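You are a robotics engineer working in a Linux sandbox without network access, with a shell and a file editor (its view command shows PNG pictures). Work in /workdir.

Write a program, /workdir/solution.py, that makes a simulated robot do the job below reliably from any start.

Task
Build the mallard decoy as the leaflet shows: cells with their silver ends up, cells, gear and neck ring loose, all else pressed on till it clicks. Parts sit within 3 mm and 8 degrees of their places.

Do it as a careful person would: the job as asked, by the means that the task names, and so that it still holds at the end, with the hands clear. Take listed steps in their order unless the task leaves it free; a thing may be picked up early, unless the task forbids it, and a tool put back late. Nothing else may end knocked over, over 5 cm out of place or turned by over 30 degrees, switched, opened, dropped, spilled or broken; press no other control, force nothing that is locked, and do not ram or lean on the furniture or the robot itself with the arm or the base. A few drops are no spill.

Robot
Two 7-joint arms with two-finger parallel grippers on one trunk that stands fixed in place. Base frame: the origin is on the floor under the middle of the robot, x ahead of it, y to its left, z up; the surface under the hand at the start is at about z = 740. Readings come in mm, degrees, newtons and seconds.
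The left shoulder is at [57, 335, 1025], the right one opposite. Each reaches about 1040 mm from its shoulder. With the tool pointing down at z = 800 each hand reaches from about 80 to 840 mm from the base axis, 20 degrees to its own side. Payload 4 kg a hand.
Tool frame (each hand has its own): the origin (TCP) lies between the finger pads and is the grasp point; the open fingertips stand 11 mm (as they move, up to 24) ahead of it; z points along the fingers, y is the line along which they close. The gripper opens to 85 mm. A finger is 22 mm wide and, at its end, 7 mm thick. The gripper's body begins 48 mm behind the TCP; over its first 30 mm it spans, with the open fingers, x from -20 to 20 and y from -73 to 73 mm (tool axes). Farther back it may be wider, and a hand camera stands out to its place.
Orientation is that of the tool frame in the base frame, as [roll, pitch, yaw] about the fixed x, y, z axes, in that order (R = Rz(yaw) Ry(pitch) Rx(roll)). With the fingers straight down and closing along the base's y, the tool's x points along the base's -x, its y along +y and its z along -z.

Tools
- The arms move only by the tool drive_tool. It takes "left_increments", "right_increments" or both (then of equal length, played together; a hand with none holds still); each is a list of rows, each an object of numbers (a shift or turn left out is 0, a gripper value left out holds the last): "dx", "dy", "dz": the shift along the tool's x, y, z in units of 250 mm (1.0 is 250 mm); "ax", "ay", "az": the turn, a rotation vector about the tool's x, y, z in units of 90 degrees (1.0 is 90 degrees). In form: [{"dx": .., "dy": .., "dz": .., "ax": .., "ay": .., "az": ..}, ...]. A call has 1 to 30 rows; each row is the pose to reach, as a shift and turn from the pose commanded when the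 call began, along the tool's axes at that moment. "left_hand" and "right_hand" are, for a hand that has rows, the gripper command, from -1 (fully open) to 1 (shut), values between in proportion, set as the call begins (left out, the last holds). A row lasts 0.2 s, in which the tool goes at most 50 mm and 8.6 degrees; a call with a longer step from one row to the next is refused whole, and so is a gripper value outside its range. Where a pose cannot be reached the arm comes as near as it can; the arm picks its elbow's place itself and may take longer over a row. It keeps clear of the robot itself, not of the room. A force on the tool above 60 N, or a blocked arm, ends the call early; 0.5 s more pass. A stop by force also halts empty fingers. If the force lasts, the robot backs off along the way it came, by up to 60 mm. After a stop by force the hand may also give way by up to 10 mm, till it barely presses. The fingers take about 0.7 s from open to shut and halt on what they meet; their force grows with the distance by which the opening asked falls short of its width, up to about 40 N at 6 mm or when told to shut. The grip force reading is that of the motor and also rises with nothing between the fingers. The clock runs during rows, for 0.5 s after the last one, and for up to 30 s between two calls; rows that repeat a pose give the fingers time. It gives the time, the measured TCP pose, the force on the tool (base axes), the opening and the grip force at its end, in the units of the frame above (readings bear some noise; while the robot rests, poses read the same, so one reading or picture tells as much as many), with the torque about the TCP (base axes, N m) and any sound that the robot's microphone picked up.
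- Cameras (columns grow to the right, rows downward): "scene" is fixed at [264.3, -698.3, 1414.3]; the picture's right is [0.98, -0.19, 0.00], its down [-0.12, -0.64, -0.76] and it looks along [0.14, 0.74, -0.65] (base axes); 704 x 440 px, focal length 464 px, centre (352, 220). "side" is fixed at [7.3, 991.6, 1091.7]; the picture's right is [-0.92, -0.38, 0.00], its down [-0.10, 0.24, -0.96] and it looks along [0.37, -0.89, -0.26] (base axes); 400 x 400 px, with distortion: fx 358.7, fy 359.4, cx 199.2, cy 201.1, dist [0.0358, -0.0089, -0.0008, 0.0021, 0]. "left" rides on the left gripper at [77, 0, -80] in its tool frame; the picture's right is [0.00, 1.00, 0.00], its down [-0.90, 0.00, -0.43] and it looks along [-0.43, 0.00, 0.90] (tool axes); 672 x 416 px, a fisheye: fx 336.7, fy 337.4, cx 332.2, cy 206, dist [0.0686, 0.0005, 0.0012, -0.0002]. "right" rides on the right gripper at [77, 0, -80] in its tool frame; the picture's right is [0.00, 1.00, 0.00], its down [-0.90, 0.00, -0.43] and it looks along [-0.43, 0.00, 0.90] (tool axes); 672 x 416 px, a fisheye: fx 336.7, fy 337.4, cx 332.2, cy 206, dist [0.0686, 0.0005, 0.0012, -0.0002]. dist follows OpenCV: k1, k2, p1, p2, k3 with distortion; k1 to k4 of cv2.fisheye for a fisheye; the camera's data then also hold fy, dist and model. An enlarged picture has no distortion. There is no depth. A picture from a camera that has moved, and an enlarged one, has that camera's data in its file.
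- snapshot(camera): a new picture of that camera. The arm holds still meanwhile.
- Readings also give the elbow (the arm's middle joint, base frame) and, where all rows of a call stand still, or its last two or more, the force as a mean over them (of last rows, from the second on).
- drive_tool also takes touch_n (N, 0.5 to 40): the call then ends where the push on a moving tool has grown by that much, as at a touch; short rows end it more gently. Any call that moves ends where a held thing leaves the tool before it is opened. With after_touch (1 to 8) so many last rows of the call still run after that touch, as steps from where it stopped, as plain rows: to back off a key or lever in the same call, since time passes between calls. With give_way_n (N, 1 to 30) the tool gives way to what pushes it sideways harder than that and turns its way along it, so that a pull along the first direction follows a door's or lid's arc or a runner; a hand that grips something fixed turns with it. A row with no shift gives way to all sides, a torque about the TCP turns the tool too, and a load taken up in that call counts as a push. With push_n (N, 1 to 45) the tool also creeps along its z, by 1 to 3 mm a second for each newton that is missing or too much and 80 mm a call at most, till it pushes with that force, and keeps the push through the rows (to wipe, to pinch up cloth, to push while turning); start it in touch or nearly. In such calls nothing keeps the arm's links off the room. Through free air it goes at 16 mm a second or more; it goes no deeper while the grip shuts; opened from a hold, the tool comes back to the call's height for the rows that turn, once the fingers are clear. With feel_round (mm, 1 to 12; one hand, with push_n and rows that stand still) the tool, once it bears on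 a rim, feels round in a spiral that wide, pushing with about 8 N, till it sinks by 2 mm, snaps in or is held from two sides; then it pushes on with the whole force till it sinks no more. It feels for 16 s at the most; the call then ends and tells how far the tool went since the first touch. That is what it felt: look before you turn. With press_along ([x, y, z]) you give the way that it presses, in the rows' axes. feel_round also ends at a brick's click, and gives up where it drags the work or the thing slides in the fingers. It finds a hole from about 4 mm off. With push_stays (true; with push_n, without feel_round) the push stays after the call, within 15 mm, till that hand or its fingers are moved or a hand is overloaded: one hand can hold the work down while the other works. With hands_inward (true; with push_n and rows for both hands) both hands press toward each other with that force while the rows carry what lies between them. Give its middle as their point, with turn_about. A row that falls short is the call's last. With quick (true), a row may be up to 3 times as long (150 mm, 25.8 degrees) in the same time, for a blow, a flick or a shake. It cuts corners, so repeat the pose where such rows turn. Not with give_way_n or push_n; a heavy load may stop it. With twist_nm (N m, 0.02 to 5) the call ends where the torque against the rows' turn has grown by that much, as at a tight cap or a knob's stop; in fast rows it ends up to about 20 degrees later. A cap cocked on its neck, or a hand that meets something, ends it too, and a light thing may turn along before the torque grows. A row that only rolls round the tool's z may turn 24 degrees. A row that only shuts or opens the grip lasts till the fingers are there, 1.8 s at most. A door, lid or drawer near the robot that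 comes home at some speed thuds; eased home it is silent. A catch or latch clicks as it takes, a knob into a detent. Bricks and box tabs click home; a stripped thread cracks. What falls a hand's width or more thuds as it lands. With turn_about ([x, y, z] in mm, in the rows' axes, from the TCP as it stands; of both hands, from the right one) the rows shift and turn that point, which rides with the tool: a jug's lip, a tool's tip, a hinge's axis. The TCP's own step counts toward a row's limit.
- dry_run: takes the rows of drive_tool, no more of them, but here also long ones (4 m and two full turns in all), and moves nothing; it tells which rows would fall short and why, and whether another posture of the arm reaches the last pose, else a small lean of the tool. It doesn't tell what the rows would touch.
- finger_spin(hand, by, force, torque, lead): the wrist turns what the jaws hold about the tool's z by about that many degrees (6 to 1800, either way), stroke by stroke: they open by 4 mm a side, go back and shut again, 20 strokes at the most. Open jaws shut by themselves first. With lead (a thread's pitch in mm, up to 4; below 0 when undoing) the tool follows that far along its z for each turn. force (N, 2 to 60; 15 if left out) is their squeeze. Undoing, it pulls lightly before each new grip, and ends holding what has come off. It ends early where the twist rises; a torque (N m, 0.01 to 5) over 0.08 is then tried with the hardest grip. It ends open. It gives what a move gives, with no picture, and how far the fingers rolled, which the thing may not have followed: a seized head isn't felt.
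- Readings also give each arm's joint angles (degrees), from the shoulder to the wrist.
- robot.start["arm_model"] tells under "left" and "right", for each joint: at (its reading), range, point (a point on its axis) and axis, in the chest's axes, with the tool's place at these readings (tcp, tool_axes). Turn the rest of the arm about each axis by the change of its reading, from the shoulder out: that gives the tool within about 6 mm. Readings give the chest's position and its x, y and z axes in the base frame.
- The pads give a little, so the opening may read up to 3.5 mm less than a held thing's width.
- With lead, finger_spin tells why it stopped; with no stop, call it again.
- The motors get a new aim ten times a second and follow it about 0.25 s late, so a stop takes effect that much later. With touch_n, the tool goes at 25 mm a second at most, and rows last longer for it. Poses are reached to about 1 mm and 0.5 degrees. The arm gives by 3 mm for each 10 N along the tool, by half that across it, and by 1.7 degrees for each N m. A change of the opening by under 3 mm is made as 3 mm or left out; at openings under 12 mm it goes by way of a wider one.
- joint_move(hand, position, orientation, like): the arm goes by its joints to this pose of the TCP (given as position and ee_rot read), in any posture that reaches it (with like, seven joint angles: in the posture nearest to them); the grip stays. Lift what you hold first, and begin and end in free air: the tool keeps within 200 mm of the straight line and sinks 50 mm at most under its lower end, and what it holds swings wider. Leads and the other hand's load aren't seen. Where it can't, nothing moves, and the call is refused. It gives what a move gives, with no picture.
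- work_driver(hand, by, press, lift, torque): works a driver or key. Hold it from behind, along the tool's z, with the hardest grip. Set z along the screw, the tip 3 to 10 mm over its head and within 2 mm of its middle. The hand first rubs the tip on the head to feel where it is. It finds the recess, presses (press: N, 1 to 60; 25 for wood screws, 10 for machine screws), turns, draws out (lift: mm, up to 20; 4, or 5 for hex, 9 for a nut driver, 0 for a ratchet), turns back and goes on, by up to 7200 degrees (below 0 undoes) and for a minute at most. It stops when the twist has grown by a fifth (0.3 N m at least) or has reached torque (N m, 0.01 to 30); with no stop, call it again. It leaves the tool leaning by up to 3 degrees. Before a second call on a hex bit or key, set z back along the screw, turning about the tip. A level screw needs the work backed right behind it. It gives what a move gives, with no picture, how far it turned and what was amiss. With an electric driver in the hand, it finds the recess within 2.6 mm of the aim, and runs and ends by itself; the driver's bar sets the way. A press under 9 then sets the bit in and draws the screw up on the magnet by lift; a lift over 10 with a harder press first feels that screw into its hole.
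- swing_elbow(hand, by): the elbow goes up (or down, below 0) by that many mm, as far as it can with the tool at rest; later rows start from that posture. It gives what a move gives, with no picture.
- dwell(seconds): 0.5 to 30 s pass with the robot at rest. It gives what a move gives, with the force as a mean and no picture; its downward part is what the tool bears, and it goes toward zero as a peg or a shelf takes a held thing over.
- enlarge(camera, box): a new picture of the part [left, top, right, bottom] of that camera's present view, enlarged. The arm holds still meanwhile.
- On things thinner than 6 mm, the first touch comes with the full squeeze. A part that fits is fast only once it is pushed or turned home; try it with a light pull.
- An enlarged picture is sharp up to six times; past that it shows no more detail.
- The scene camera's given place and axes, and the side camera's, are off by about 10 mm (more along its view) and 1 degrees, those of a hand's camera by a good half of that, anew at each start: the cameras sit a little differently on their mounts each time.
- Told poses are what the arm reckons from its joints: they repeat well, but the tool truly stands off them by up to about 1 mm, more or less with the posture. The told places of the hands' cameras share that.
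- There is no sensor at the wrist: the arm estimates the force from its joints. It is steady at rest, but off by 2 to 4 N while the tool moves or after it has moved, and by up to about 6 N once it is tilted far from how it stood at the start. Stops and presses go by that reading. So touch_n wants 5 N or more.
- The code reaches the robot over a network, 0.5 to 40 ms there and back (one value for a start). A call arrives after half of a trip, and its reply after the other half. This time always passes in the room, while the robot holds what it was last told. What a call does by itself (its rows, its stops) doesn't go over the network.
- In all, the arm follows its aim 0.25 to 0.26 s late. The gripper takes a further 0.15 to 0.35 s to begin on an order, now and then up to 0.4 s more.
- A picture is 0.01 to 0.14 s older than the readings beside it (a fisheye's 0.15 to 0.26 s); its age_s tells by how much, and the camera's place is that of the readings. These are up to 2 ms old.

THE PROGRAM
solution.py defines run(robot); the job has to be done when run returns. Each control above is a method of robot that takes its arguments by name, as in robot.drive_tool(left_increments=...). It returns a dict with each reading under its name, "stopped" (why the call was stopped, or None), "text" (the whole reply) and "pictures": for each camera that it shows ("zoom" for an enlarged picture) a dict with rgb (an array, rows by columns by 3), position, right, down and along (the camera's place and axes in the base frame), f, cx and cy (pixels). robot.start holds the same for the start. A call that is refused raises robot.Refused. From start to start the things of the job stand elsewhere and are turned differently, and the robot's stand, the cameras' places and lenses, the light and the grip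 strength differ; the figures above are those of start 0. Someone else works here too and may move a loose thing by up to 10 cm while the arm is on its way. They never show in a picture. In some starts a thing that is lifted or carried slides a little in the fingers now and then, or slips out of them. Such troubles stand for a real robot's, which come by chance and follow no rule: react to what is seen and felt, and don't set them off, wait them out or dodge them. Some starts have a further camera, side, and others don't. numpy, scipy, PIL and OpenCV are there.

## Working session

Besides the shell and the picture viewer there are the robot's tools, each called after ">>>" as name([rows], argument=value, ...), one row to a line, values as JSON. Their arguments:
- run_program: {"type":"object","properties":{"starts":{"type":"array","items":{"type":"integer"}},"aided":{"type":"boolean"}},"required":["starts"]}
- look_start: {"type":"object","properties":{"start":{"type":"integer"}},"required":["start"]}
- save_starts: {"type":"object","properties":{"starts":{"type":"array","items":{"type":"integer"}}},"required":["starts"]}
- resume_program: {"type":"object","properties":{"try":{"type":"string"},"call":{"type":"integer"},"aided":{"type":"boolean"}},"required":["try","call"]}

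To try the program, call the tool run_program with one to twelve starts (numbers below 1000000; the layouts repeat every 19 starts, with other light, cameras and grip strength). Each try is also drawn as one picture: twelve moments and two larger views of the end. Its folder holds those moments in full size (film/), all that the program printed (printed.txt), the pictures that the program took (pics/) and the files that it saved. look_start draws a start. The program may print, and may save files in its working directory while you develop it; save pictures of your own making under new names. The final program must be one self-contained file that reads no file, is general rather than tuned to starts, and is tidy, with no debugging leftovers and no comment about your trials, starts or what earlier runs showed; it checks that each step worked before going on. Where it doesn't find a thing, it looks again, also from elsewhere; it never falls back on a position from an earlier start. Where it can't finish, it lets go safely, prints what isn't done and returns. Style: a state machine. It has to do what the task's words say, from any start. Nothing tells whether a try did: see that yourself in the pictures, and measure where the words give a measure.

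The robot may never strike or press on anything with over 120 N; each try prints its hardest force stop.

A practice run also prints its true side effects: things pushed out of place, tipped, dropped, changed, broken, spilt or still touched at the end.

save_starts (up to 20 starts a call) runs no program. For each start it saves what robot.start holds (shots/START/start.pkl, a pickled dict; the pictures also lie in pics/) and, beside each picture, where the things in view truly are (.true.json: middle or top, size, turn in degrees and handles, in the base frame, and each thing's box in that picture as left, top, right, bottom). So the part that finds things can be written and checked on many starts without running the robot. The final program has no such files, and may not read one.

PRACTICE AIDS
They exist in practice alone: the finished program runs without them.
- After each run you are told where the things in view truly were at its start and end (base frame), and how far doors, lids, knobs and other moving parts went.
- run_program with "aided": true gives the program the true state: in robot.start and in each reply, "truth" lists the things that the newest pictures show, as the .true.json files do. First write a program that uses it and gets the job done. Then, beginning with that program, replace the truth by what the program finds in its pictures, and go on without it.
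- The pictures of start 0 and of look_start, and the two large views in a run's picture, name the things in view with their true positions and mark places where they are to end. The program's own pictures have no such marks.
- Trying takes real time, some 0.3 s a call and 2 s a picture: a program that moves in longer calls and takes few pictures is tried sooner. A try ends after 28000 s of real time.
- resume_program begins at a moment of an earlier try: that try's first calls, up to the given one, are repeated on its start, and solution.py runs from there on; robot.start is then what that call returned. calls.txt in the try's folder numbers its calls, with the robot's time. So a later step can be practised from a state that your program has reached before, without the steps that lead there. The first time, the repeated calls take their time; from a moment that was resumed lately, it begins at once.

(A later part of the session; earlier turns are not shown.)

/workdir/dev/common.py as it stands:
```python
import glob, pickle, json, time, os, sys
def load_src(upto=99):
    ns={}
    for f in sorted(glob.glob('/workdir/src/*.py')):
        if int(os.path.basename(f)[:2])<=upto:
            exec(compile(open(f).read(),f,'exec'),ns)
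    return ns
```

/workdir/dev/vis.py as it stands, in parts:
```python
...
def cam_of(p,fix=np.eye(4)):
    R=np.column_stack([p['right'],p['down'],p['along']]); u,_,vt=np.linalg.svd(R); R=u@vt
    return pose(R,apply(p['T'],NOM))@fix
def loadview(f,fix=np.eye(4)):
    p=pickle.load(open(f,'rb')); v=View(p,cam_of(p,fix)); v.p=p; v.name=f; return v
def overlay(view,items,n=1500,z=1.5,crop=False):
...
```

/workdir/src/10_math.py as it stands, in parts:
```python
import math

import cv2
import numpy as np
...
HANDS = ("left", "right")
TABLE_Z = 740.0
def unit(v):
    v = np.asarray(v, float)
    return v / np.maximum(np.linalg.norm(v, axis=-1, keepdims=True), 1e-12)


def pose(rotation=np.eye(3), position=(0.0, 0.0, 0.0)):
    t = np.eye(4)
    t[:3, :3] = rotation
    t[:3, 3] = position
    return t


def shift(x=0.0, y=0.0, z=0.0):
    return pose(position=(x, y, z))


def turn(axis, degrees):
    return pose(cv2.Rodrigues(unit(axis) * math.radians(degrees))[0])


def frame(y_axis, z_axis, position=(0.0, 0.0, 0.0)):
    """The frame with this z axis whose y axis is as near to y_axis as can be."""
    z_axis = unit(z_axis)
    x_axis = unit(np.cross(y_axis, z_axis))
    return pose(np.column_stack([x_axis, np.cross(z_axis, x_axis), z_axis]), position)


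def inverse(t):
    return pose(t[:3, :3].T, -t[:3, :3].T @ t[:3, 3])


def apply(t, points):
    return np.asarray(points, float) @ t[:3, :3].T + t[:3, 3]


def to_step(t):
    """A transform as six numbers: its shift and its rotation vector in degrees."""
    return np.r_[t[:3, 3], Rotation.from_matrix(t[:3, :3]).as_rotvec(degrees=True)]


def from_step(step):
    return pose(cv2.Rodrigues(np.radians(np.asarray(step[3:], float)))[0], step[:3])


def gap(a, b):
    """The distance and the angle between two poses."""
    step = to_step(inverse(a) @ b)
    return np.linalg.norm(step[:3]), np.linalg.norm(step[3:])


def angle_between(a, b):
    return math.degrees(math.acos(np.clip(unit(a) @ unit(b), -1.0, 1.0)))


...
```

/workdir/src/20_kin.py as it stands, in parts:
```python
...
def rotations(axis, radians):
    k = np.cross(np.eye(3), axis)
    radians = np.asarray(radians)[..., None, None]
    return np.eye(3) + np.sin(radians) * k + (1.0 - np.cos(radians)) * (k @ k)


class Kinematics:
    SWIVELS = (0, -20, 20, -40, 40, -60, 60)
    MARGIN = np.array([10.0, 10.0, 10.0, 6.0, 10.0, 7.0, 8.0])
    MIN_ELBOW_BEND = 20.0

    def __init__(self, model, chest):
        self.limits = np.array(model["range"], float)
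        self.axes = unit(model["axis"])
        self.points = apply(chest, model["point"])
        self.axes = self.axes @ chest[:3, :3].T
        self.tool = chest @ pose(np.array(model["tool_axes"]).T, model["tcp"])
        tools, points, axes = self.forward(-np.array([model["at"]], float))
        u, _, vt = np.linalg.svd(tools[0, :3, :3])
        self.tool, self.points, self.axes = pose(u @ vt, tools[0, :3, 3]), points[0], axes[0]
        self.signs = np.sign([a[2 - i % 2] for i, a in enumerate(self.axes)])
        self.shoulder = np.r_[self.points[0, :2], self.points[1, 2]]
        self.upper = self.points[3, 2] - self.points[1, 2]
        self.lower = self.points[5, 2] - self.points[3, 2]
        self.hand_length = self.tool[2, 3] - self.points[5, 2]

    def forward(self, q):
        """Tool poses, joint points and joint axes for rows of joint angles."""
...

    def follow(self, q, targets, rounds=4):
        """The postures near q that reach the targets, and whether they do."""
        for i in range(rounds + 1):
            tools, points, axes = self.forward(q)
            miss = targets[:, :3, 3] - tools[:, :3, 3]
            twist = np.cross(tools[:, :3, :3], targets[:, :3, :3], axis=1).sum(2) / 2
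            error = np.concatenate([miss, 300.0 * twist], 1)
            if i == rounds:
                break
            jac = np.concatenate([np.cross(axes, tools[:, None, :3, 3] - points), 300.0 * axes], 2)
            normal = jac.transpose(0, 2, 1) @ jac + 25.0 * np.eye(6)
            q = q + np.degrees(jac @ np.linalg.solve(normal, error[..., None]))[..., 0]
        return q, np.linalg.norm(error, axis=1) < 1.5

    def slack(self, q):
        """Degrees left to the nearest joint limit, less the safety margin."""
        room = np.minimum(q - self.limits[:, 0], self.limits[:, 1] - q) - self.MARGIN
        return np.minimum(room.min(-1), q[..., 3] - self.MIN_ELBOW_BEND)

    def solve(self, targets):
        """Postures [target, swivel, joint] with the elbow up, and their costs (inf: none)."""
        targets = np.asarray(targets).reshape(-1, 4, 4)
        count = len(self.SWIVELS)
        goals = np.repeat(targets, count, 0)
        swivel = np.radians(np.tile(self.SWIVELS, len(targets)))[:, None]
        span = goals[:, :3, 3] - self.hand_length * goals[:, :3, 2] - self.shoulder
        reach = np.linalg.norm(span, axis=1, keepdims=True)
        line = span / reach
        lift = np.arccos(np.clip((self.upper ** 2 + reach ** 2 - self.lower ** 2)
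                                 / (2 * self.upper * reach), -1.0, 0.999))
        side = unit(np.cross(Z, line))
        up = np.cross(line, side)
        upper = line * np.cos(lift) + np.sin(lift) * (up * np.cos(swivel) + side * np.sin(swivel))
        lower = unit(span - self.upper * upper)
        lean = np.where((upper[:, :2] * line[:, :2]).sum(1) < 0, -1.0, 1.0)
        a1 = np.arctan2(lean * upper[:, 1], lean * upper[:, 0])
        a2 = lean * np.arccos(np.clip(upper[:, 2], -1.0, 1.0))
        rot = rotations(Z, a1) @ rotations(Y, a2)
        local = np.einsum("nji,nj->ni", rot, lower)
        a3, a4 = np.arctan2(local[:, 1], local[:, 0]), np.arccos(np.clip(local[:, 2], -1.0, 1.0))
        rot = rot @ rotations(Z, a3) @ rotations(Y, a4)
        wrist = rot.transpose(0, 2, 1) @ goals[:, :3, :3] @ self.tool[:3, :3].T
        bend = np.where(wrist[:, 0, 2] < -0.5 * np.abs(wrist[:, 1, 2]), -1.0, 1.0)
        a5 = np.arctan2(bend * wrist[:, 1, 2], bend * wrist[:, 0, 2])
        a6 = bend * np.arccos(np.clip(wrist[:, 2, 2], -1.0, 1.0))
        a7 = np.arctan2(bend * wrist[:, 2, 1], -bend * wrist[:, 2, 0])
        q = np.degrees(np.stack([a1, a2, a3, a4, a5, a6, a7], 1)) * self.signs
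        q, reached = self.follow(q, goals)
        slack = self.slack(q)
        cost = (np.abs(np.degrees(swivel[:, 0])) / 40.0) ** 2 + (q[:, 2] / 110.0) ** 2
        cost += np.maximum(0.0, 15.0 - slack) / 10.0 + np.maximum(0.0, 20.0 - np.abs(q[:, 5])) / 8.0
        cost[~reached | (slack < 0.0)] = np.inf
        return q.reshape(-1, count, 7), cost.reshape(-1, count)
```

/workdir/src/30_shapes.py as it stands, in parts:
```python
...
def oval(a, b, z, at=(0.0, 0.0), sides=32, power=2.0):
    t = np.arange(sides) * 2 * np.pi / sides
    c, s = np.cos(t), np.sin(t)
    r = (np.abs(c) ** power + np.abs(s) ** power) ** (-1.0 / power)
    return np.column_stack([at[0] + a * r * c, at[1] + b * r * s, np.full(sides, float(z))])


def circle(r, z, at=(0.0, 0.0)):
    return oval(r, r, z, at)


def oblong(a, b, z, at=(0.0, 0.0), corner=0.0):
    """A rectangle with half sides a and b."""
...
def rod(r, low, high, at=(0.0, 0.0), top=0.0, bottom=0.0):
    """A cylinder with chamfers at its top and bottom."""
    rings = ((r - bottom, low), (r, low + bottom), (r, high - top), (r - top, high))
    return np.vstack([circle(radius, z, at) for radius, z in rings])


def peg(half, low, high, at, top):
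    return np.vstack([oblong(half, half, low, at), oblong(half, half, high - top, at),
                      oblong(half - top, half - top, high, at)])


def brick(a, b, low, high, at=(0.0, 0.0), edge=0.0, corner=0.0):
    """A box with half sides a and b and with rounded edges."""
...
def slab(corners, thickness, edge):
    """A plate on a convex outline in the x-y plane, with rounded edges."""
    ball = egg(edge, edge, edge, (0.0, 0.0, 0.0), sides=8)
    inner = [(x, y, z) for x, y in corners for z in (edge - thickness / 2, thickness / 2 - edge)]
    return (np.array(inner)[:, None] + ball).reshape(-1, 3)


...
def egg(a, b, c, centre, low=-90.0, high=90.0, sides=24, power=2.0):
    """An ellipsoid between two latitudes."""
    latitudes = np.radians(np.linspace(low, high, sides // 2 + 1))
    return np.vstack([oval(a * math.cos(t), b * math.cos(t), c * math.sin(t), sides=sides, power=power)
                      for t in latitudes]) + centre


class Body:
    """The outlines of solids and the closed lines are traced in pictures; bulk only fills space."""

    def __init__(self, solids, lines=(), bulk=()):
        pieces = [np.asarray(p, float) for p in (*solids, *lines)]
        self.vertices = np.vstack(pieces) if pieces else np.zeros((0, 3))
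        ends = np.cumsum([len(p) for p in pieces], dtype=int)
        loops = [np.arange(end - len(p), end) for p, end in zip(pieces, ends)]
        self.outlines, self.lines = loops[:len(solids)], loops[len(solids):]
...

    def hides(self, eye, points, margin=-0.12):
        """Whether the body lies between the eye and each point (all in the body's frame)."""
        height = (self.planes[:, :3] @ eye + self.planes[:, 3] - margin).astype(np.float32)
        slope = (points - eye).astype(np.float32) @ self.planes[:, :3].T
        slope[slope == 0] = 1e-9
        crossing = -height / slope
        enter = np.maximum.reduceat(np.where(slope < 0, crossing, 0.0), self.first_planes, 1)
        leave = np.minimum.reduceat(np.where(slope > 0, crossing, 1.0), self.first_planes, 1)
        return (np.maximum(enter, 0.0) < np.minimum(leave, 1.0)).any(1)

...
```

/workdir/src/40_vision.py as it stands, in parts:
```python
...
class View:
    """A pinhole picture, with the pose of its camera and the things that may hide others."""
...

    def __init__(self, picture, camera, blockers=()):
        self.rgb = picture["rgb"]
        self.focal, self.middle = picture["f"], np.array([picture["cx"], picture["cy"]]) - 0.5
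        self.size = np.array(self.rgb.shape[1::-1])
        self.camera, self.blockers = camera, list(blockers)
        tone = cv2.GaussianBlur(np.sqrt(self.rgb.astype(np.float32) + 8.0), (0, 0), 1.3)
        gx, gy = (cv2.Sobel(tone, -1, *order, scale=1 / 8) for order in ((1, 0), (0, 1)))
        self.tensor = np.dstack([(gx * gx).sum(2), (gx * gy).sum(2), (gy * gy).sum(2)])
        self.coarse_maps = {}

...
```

```bash
cd /workdir; python3 - <<'E'
import re
s=open('src/20_kin.py').read()
a=s.index('    def follow('); b=s.index('    def slack(')
s=s[:a]+s[b:]
a=s.index('    def slack(')
s=s[:a]+'''    def solve(self, targets):
        """Postures [target, swivel, joint] with the elbow up, and their costs (inf: none)."""
        targets = np.asarray(targets).reshape(-1, 4, 4)
        count = len(self.SWIVELS)
        goals = np.repeat(targets, count, 0)
        swivel = np.radians(np.tile(self.SWIVELS, len(targets)))[:, None]
        wrist = goals[:, :3, 3] - self.hand_length * goals[:, :3, 2]
        span = wrist - self.shoulder
        reach = np.linalg.norm(span, axis=1, keepdims=True)
        line = span / reach
        lift = np.arccos(np.clip((self.upper ** 2 + reach ** 2 - self.lower ** 2)
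                                 / (2 * self.upper * reach), -1.0, 0.999))
        side = unit(np.cross(Z, line))
        up = np.cross(line, side)
        upper = line * np.cos(lift) + np.sin(lift) * (up * np.cos(swivel) + side * np.sin(swivel))
        lower = unit(span - self.upper * upper)
        lean = np.where((upper[:, :2] * line[:, :2]).sum(1) < 0, -1.0, 1.0)
        a1 = np.arctan2(lean * upper[:, 1], lean * upper[:, 0])
        a2 = lean * np.arccos(np.clip(upper[:, 2], -1.0, 1.0))
        rot = rotations(Z, a1) @ rotations(Y, a2)
        local = np.einsum("nji,nj->ni", rot, lower)
        a3, a4 = np.arctan2(local[:, 1], local[:, 0]), np.arccos(np.clip(local[:, 2], -1.0, 1.0))
        rot = rot @ rotations(Z, a3) @ rotations(Y, a4)
        hand = rot.transpose(0, 2, 1) @ goals[:, :3, :3] @ self.tool[:3, :3].T
        bend = np.where(hand[:, 0, 2] < -0.5 * np.abs(hand[:, 1, 2]), -1.0, 1.0)
        a5 = np.arctan2(bend * hand[:, 1, 2], bend * hand[:, 0, 2])
        a6 = bend * np.arccos(np.clip(hand[:, 2, 2], -1.0, 1.0))
        a7 = np.arctan2(bend * hand[:, 2, 1], -bend * hand[:, 2, 0])
        q = np.degrees(np.stack([a1, a2, a3, a4, a5, a6, a7], 1)) * self.signs
        slack = (np.minimum(q - self.limits[:, 0], self.limits[:, 1] - q) - self.MARGIN).min(1)
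        cost = (np.degrees(swivel[:, 0]) / 35.0) ** 2 + (q[:, 2] / 110.0) ** 2
        cost += np.maximum(0.0, 15.0 - slack) / 10.0 + np.maximum(0.0, 25.0 - np.abs(q[:, 5])) / 8.0
        cost += np.maximum(0.0, reach[:, 0] - self.reach + 30.0) / 30.0
        elbow = self.shoulder + self.upper * upper
        at_trunk = (np.hypot(wrist[:, 0], wrist[:, 1]) < 200.0) | (np.hypot(elbow[:, 0], elbow[:, 1]) < 190.0)
        cost[(reach[:, 0] > self.reach) | (slack < 0.0) | at_trunk | (wrist[:, 0] < 100.0)] = np.inf
        return q.reshape(-1, count, 7), cost.reshape(-1, count)

    def within_reach(self, tools):
        """The poses, drawn in toward the shoulder where the arm is too short for them."""
        span = tools[..., :3, 3] - self.hand_length * tools[..., :3, 2] - self.shoulder
        room = np.sqrt(np.maximum((self.reach - 2.0) ** 2 - span[..., 2:] ** 2, 0.0))
        excess = np.maximum(np.linalg.norm(span[..., :2], axis=-1, keepdims=True) - room, 0.0)
        tools = tools.copy()
        tools[..., :2, 3] -= excess * unit(span[..., :2])
        return tools


'''
s=s.replace("SWIVELS = (0, -20, 20, -40, 40, -60, 60)","SWIVELS = (0, -22, 22, -45, 45)").replace("    MIN_ELBOW_BEND = 20.0\n","")
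s=s.replace("        self.hand_length = self.tool[2, 3] - self.points[5, 2]\n","        self.hand_length = self.tool[2, 3] - self.points[5, 2]\n        self.reach = self.upper + self.lower - 14.0\n")
open('src/20_kin.py','w').write(s)

s=open('src/30_shapes.py').read()
s=s.replace('''class Body:''','''def box(xs, ys, zs):
    return np.array([(x, y, z) for x in xs for y in ys for z in zs], float)


def skin(solids, pitch):
    """Points all over the surfaces of convex solids, about pitch apart."""
    points = []
    for solid in solids:
        triangles = solid[ConvexHull(solid).simplices]
        longest = np.linalg.norm(triangles - np.roll(triangles, 1, 1), axis=2).max(1)
        steps = np.ceil(longest / pitch).astype(int)
        for n in np.unique(steps):
            i, j = np.triu_indices(n + 1)
            points.append((np.column_stack([i, j - i, n - j]) / n @ triangles[steps == n]).reshape(-1, 3))
    points = np.vstack([*solids, *points])
    voxels = np.floor(points / pitch).astype(np.int64) @ [1 << 40, 1 << 20, 1]
    return points[np.unique(voxels, return_index=True)[1]]


class Body:''')
s=s.replace('''    def hides(self''','''    @cached_property
    def skin(self):
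        return skin(self.solids, 1.3)

    @cached_property
    def cloud(self):
        return skin(self.solids, 8.0)

    def hides(self''')
open('src/30_shapes.py','w').write(s)
s=open('src/10_math.py').read()
s=s.replace("import math\n","import math\nfrom functools import cached_property, lru_cache\n")
s=s.replace("    return np.asarray(points, float) @ t[:3, :3].T + t[:3, 3]","""    points = np.asarray(points, float)
    if t.ndim == 2:
        return points @ t[:3, :3].T + t[:3, 3]
    return points @ t[:, :3, :3].transpose(0, 2, 1) + t[:, None, :3, 3]""")
s=s.replace('''def angle_between''','''def line(a, b, count):
    """That many poses on the straight way from a to b, without a."""
    step = to_step(inverse(a) @ b)
    return [a @ from_step(step * (i + 1) / count) for i in range(count)]


def angle_between''')
open('src/10_math.py','w').write(s)
E
cat > src/32_hand.py <<'E'
# ----------------------------------------------------------------------------
# The hand's shape, in the tool frame
# ----------------------------------------------------------------------------

FULL_OPENING = 85.0
PAD_WIDTH = 22.0
CAMERA_MOUNT = shift(77.0, 0.0, -80.0) @ turn(Y, -25.5) @ turn(Z, 90.0)
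PALM = (box((-20, 20), (-41, 41), (-100, -48)), box((-54, -30), (-17, 17), (-119, -81)),
        box((30, 80), (-45, 45), (-165, -135)), rod(42.0, -300.0, -100.0),
        egg(58.0, 58.0, 58.0, (0.0, 0.0, -310.0), sides=12))
CAMERA_CASE = box((62, 100), (-16, 16), (-120, -78))


def fingertip(width):
    """How far the fingertips stand ahead of the TCP."""
    return math.sqrt(57.5 ** 2 - (width / 2 - 5.7) ** 2) - 33.6


def fingers(width):
    """The pads with their backs, and the links behind them."""
    h, t = width / 2, fingertip(width)
    backs = ((h + 6, t - 6.5), (h + 10, t - 6.5), (h + 13, t - 12), (h + 13, t - 38), (h + 6, t - 38))
    links = ((h, t - 40), (h + 13, t - 37), (h + 30, t - 43), (64 + width / 14, -66 - width / 3.2), (5, -85))
    pads, levers = [], []
    for side in (1, -1):
        pads.append(box((-PAD_WIDTH / 2, PAD_WIDTH / 2), (side * h, side * (h + 6.5)), (t - 37.5, t)))
        pads.append(np.array([(x, side * y, z) for x in (-7.5, 7.5) for y, z in backs]))
        levers.append(np.array([(x, side * y, z) for x in (-18, 18) for y, z in links]))
    return pads, levers


@lru_cache(maxsize=None)
def hand_body(width):
    pads, levers = fingers(width)
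    return Body([], bulk=[*pads, *levers, PALM[0]])


@lru_cache(maxsize=None)
def hand_clouds(width):
    """Close-set points on the fingers and wide-set ones on the rest of the hand."""
    pads, levers = fingers(width)
    return skin(pads, 4.0), np.vstack([skin([*levers, CAMERA_CASE], 11.0), skin(PALM, 22.0)])


E
cat > src/35_parts.py <<'E'
# ----------------------------------------------------------------------------
# The kit, measured in each part's own frame: z is up and x is forward once it is fitted
# ----------------------------------------------------------------------------

DECK = 85.0
CELL_HOLES = [(x, y) for x in (-46.0, -20.0) for y in (-16.0, 16.0)]
LID_POST, MOTOR_HOLE, RECEIVER_SLOT = (-33.0, 0.0), (16.0, 0.0), (49.0, 0.0)
TAIL_PEG, NECK_POST = (-119.0, 0.0), (110.0, 0.0)
WING_PEGS = {1: (-4.0, 77.0), -1: (-4.0, -77.0)}


def hull_body():
    solids = [egg(135, 62, 50, (0, 0, DECK), -90, 0, 48, 2.3), brick(84.6, 54.6, 0, 10, edge=2.5),
              egg(27.5, 41.2, 30.5, (*NECK_POST, 81), -46, 40), rod(7, 100, 125, NECK_POST, 1.2),
              rod(3, DECK, 110, LID_POST, 1.2), peg(5, DECK, 96, TAIL_PEG, 1.5)]
    solids += [rod(2.6, DECK, 92, (x, y), 1.2) for x in (-60, 44) for y in (-35, 35)]
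    for at in WING_PEGS.values():
        solids += [peg(5, 81, 93, at, 1.5), brick(12, 12, 69, 81, at, 2)]
    lines = [oval(135, 62, DECK, sides=48, power=2.3), oblong(62, 30, DECK, (2, 0)),
             circle(13.4, DECK, MOTOR_HOLE), oblong(8.4, 13.4, DECK, RECEIVER_SLOT)]
    return Body(solids, lines + [circle(7.6, DECK, at) for at in CELL_HOLES])


def back_body():
    dome = np.vstack([oval(89 * math.cos(t) ** 0.816, 56.2 * math.cos(t) ** 0.816, 53.2 * math.sin(t) ** 0.816,
                           sides=40, power=2.3) for t in np.radians(np.linspace(0, 88, 12))])
    handle = slab([(-33.4, 44), (33.4, 44), (20.6, 70.6), (-20.6, 70.6)], 12, 2.2)
    return Body([dome, apply(turn(X, 90), handle)])


def head_body():
    bill = apply(shift(44.9, 0, 32.1) @ turn(Y, 13.1), brick(19.1, 10, -3.4, 3.4, edge=2.5, corner=7.3))
    bump = apply(shift(35.4, 0, 37.9) @ turn(Y, 24.8), egg(16, 8.85, 6.55, (0, 0, 0), sides=12))
    eyes = [egg(3.3, 3.3, 3.3, (14, y, 48), sides=12) for y in (-17, 17)]
    return Body([rod(18, 0, 32), egg(30, 21.5, 25, (3, 0, 39.1)), bill, bump, *eyes], [circle(8.6, 0)])


def tail_body():
    wedge = slab([(-13.9, 1.4), (-13.9, 18.4), (-34.2, 22.7), (-29.8, 13.5), (-24.4, 1.4)], 34, 1.4)
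    fan = slab([(x, side * y) for x, y in ((12, 17.1), (0, 19.4), (-15, 2)) for side in (1, -1)], 3.3, 1.2)
    return Body([brick(13.6, 17, 0, 19.8, edge=1.4), apply(turn(X, 90), wedge),
                 apply(shift(-44.5, 0, 23) @ turn(Y, 17.6), fan)])


def wing_body(side):
    corners = [(-13.8, 12.8), (-35, 31.1), (-34.7, 90.1), (-18.3, 136.3), (-14.9, 137.7), (16.5, 109.4),
               (28.5, 49.7), (13.4, 12.7)]
    solids = [brick(12, 12, 0, 20.3, edge=1.5), slab(corners, 3, 1) + [0, 0, 1.6]]
    stripes = [oblong(half, 26.1, 3.2, (-19.9, 58)) for half in (7.9, 11.1)]
    return Body([s * [1, side, 1] for s in solids], [s * [1, side, 1] for s in stripes])


E
cat > src/50_arm.py <<'E'
# ----------------------------------------------------------------------------
# Room to move in
# ----------------------------------------------------------------------------


class Terrain:
    """The heights of what stands on the table, as maps that widen it by several margins."""

    CELL = 2.0
    CORNER = np.array([0.0, -900.0])
    SHAPE = np.array([650, 900])
    MARGINS = (2, 4, 8, 14, 30)

    def __init__(self, bodies):
        heights = np.zeros(self.SHAPE, np.float32)
        for body, place in bodies:
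            points = apply(place, body.skin)
            np.maximum.at(heights, self.cells(points), (points[:, 2] - TABLE_Z).astype(np.float32))
        self.maps = {}
        for margin in self.MARGINS:
            side = 2 * round(margin / self.CELL) + 1
            self.maps[margin] = cv2.dilate(heights, cv2.getStructuringElement(cv2.MORPH_ELLIPSE, (side, side)))

    def cells(self, points):
        cells = np.clip(((points[..., :2] - self.CORNER) / self.CELL).astype(int), 0, self.SHAPE - 1)
        return cells[..., 0], cells[..., 1]

    def headroom(self, points, margin):
        """How far the lowest of the points (last axis but one) stays above the widened things."""
        return (points[..., 2] - TABLE_Z - self.maps[margin][self.cells(points)]).min(-1)


# ----------------------------------------------------------------------------
# One arm with its hand and camera
# ----------------------------------------------------------------------------


class Arm:
    ROW_KEYS = ("dx", "dy", "dz", "ax", "ay", "az")
    ROW_UNITS = np.array([250.0, 250.0, 250.0, 90.0, 90.0, 90.0])
    ROW_SHIFT, ROW_TURN = 42.0, 7.5
    TRAVEL_HEADROOM = 25.0

    def __init__(self, robot, hand):
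        start = robot.start
        chest = pose(np.array(start["chest axes"]).T, start["chest position"])
        self.robot, self.hand = robot, hand
        self.side = 1.0 if hand == "left" else -1.0
        self.kinematics = Kinematics(start["arm_model"][hand], chest)
        self.lens, self.mount = start["pictures"][hand], CAMERA_MOUNT
        self.read(start)
        self.aim, self.settled = self.tool, False

    def read(self, reply):
        rotation = Rotation.from_euler("xyz", reply[f"{self.hand}_ee_rot"], degrees=True).as_matrix()
        self.tool = pose(rotation, reply[f"{self.hand}_position"])
        self.joints = np.array(reply[f"{self.hand}_joint angles"], float)
        self.force = np.array(reply[f"{self.hand}_contact_force"], float)
        self.width = float(reply[f"{self.hand}_gripper_width"])
        self.reply = reply

    def drive(self, poses, opening=None, touch=None):
        """Plays one row for each pose; tells whether the call ran to its end."""
        start = self.aim
        rows = [dict(zip(self.ROW_KEYS, map(float, to_step(inverse(start) @ p) / self.ROW_UNITS))) for p in poses]
        order = {f"{self.hand}_increments": rows}
        if opening is not None:
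            order[f"{self.hand}_hand"] = float(np.clip(1.0 - 2.0 * opening / FULL_OPENING, -1.0, 1.0))
        if touch is not None:
            order["touch_n"] = touch
        self.read(self.robot.drive_tool(**order))
        self.aim, self.settled = poses[-1], False
        stopped = self.reply["stopped"]
        if stopped and "row's line" in stopped:
            way = unit(poses[-1][:3, 3] - start[:3, 3])
            self.aim = shift(*(way * ((self.tool[:3, 3] - poses[-1][:3, 3]) @ way))) @ poses[-1]
        elif stopped:
            self.aim = self.tool
        return not stopped

    def move(self, goal, pitch=20.0, opening=None, touch=None):
        """Goes straight to the goal by pitch mm a row; tells whether nothing stopped it."""
        distance, angle = gap(self.aim, goal)
        poses = line(self.aim, goal, max(1, math.ceil(distance / pitch), math.ceil(angle / self.ROW_TURN)))
        return self.play(poses, opening, touch)

    def play(self, poses, opening=None, touch=None):
        return all(self.drive(poses[i:i + 20], opening, touch) for i in range(0, len(poses), 20))

    def posture_for(self, goal):
        postures, costs = self.kinematics.solve(goal)
        costs = costs[0] + np.abs(postures[0] - self.joints).max(1) / 200.0
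        return postures[0, costs.argmin()]

    def route(self, goal, terrain, cloud):
        """Rows that follow the joints' direct way to the goal, raised over what stands beneath."""
        posture = self.posture_for(goal)
        shares = np.linspace(0.0, 1.0, 12 + int(np.abs(posture - self.joints).max() / 2.0))
        tools = self.kinematics.forward(self.joints + shares[:, None] * (posture - self.joints))[0]
        first, last = to_step(inverse(tools[0]) @ self.aim), to_step(inverse(tools[-1]) @ goal)
        tools = tools @ np.array([from_step(first + s * (last - first)) for s in shares])
        lifts = np.maximum(self.TRAVEL_HEADROOM - terrain.headroom(apply(tools, cloud), 30), 0.0)
        tools[:, 2, 3] += np.minimum(np.maximum.accumulate(ndimage.maximum_filter1d(lifts, 7)),
                                     np.maximum.accumulate(ndimage.maximum_filter1d(lifts, 7)[::-1])[::-1])
        way = [self.aim, *self.kinematics.within_reach(tools), goal]
        way = [p for a, b in zip(way, way[1:]) for p in line(a, b, 1 + int(gap(a, b)[0] / 6.0))]
        rows, anchor = [], self.aim
        for here, ahead in zip(way, way[1:]):
            distance, angle = gap(anchor, ahead)
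            if distance > self.ROW_SHIFT or angle > self.ROW_TURN:
                rows.append(here)
                anchor = here
        return rows + [goal]

    def travel(self, goal, terrain, load=np.zeros((0, 3)), opening=None):
        """Goes through free air to the goal, with a load of points in the tool frame; tells whether it got there."""
        cloud = np.vstack([*hand_clouds(round(max(self.width, opening or 0.0))), load])
        if not self.play(self.route(goal, terrain, cloud), opening):
            return False
        if not self.arrived():
            self.untwist(goal)
        return self.arrived()

    def arrived(self):
        distance, angle = gap(self.tool, self.aim)
        return distance < 2.5 and angle < 1.5

    def untwist(self, goal):
        """Reaches the goal by the joints, where the arm could not follow the rows."""
        begin, posture = self.joints, self.posture_for(goal)
        count = math.ceil(np.abs(posture - begin)[:6].max() / 40.0)
        vias = begin + np.arange(1, count + 1)[:, None] / count * (posture - begin)
        for via, tool in zip(vias, [*self.kinematics.forward(vias[:-1])[0], goal]):
            angles = Rotation.from_matrix(tool[:3, :3]).as_euler("xyz", degrees=True)
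            try:
                self.read(self.robot.joint_move(hand=self.hand, position=tool[:3, 3].tolist(),
                                                orientation=angles.tolist(), like=via.tolist()))
            except self.robot.Refused:
                return
            self.aim, self.settled = self.tool if self.reply["stopped"] else tool, False

    def photograph(self, point, radius):
        """A view of a ball round a point, from where the hand stands."""
        if not self.settled:
            self.read(self.robot.dwell(seconds=0.5))
            self.settled = True
        local = apply(inverse(self.tool @ self.mount), point)
        off_axis = math.atan2(math.hypot(*local[:2]), local[2])
        centre = unit(local[:2]) * off_axis * (1 + self.lens["dist"][0] * off_axis ** 2) * self.lens["f"]
        size = np.array(self.lens["rgb"].shape[1::-1])
        half = np.clip(math.atan2(radius, np.linalg.norm(local)) * self.lens["f"], 36.0, size[1] / 2)
        centre = np.clip(centre + [self.lens["cx"], self.lens["cy"]], half, size - half)
        corners = [int(v) for v in (*(centre - half), *(centre + half))]
        picture = self.robot.enlarge(camera=self.hand, box=corners)["pictures"]["zoom"]
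        axes = Rotation.from_matrix(np.column_stack([picture[k] for k in ("right", "down", "along")]))
        self.tool = pose(axes.as_matrix() @ CAMERA_MOUNT[:3, :3].T, self.tool[:3, 3])
        return View(picture, self.tool, self.mount, round(self.width))


E
python3 - <<'E'
s=open('/workdir/src/40_vision.py').read()
s=s.replace('''    def __init__(self, picture, camera, blockers=()):''','''    def __init__(self, picture, tool, mount, opening):''')
s=s.replace('''        self.camera, self.blockers = camera, list(blockers)
''','''        self.tool, self.camera, self.opening = tool, tool @ mount, opening
        self.blockers = [(hand_body(opening), tool)]
''')
open('/workdir/src/40_vision.py','w').write(s)
s=open('/workdir/dev/vis.py').read()
s=s.replace("v=View(p,cam_of(p,fix));","v=View(p,p['T'],inverse(p['T'])@cam_of(p,fix),round(p.get('width',85)));")
open('/workdir/dev/vis.py','w').write(s)
E
cat > dev/exp5.py <<'E'
import pickle, time
np.set_printoptions(precision=2,suppress=True,linewidth=200)
def vantage(arm, point, distance, yaw, lean):
    """tool pose whose camera sees point at 10 deg off its axis"""
    sight = shift(77,0,-80) @ turn(Y,-18)
    out = unit(np.r_[(point-arm.kinematics.shoulder)[:2],0])
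    base = frame(np.cross(-Z,out), -Z, point)
    return base @ turn(Y,lean) @ turn(Z,yaw) @ shift(z=-distance) @ inverse(sight)
def save(arm,v,name):
    cv2.imwrite(name+'.png',v.rgb[...,::-1])
    pickle.dump(dict(pic=dict(rgb=v.rgb,f=v.focal,cx=v.middle[0]+.5,cy=v.middle[1]+.5),tool=v.tool,opening=v.opening,hand=arm.hand),open(name+'.pkl','wb'))
def run(robot):
    hull=[t for t in robot.start['truth'] if 'hull' in t['name']][0]; H=np.array(hull['centre'],float); H[2]=825
    terrain=Terrain([]); 
    for m in terrain.maps.values(): m[:]=265
    for hand in HANDS:
        arm=Arm(robot,hand); t0=time.time()
        def go(T,tag):
            c=arm.reply['clock']; q=arm.posture_for(T); ok=arm.travel(T,terrain); print(tag,ok,round(arm.reply['clock']-c,1),T[:3,3],to_step(inverse(arm.aim)@arm.tool),q,arm.joints,arm.reply['stopped'])
        for i,x in enumerate((400,660)):
            C=frame(-X,-Z,(x,arm.side*300,1280)); go(C@inverse(CAMERA_MOUNT),'s%d'%i)
            save(arm,arm.photograph(np.array([x,arm.side*300,740.]),400),f'{hand}_s{i}')
        for i,yaw in enumerate((0,90,-90)):
            for lean in (0,10,20,30,40):
                T=vantage(arm,H,310/math.cos(math.radians(lean)),yaw*arm.side,lean)
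                if np.isfinite(arm.kinematics.solve(T)[1].min()): break
            go(T,'c%d lean %d'%(i,lean)); save(arm,arm.photograph(H,190),f'{hand}_c{i}')
        go(frame(-Y,-Z,(380,arm.side*500,1090)),'park'); print('real',time.time()-t0)
E
cat src/{10,20,30,32,35,40,50}_*.py dev/exp5.py > solution.py; python3 - <<'E'
import sys; sys.path.insert(0,'/workdir/dev')
from common import *
globals().update(load_src(59))
t=time.time(); H=hull_body(); print(len(H.skin),len(H.planes),time.time()-t)
t=time.time(); print([len(c) for c in hand_clouds(30)],time.time()-t)
t=time.time(); T=Terrain([(H,shift(480,0,740))]); print(time.time()-t)
class R: start=pickle.load(open('shots/3/start.pkl','rb'))
a=Arm(R,'left'); g=frame(-X,-Z,(400,300,1280))@inverse(CAMERA_MOUNT); print(g)
t=time.time(); r=a.route(g,T,np.vstack(hand_clouds(85))); print(len(r),time.time()-t); print(np.array([gap(x,y) for x,y in zip([a.aim]+r,r)]).round(1).T)
G=np.array([g]*2000); t=time.time(); q,c=a.kinematics.solve(G); print(time.time()-t,q[0],c[0], gap(a.kinematics.forward(q[0])[0][0],g))
E
```

```text
84136 2175 0.1496748924255371
[386, 552] 0.0042498111724853516
0.03480172157287598
[[ 9.02585284e-01 -6.12323400e-17  4.30511097e-01  3.64941821e+02]
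 [-5.52674090e-17 -1.00000000e+00 -2.63612018e-17  3.00000000e+02]
 [ 4.30511097e-01  0.00000000e+00 -9.02585284e-01  1.17464382e+03]
 [ 0.00000000e+00  0.00000000e+00  0.00000000e+00  1.00000000e+00]]
29 0.025356531143188477
[[9.8 9.7 9.7 9.6 9.6 9.5 9.5 9.4 9.3 9.3 9.2 9.2 9.1 9.1 9.  8.9 8.9 8.8
  8.7 8.7 8.6 8.5 8.4 8.4 8.3 8.2 8.1 8.1 2.7]
 [6.4 6.4 6.4 6.4 6.4 6.4 6.4 6.4 6.4 6.4 6.4 6.4 6.4 6.4 6.4 6.4 6.4 6.4
  6.4 6.4 6.4 6.4 6.3 6.3 6.3 6.3 6.3 6.3 2.1]]
0.007928609848022461 [[ 9.95495461e+00 -1.92164920e+01  3.26974529e-15  1.03413200e+02
   4.52282511e+00  7.06975710e+01 -1.05257954e+01]
 [-3.10378280e+01 -2.21511143e+01 -2.19512284e+01  1.03413200e+02
  -1.24667654e+01  7.20576544e+01  9.92383976e+00]
 [ 5.09477372e+01 -2.21511143e+01  2.19512284e+01  1.03413200e+02
   2.08236643e+01  7.50020617e+01 -3.03537723e+01]
 [-6.22367282e+01 -2.93641368e+01 -3.28586998e+01  1.03413200e+02
  -2.82741513e+01  7.91944156e+01  2.95582093e+01]
 [ 8.21466375e+01 -2.93641368e+01  3.28586998e+01  1.03413200e+02
   3.49670611e+01  8.45794934e+01 -4.85608239e+01]] [8.83573077e-34 4.34924886e-01 4.34924886e-01            inf
 1.74229215e+00] (np.float64(1.1657510215098934), np.float64(0.04733019187808466))
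```

```bash
cd /workdir; sed -i 's|12 + int(np.abs(posture - self.joints).max() / 2.0)|12 + int(np.abs(posture - self.joints).max())|; s|ROW_SHIFT, ROW_TURN = 42.0, 7.5|ROW_SHIFT, ROW_TURN = 45.0, 8.3|' src/50_arm.py; cat src/{10,20,30,32,35,40,50}_*.py dev/exp5.py > solution.py
```

```text
(no output)
```

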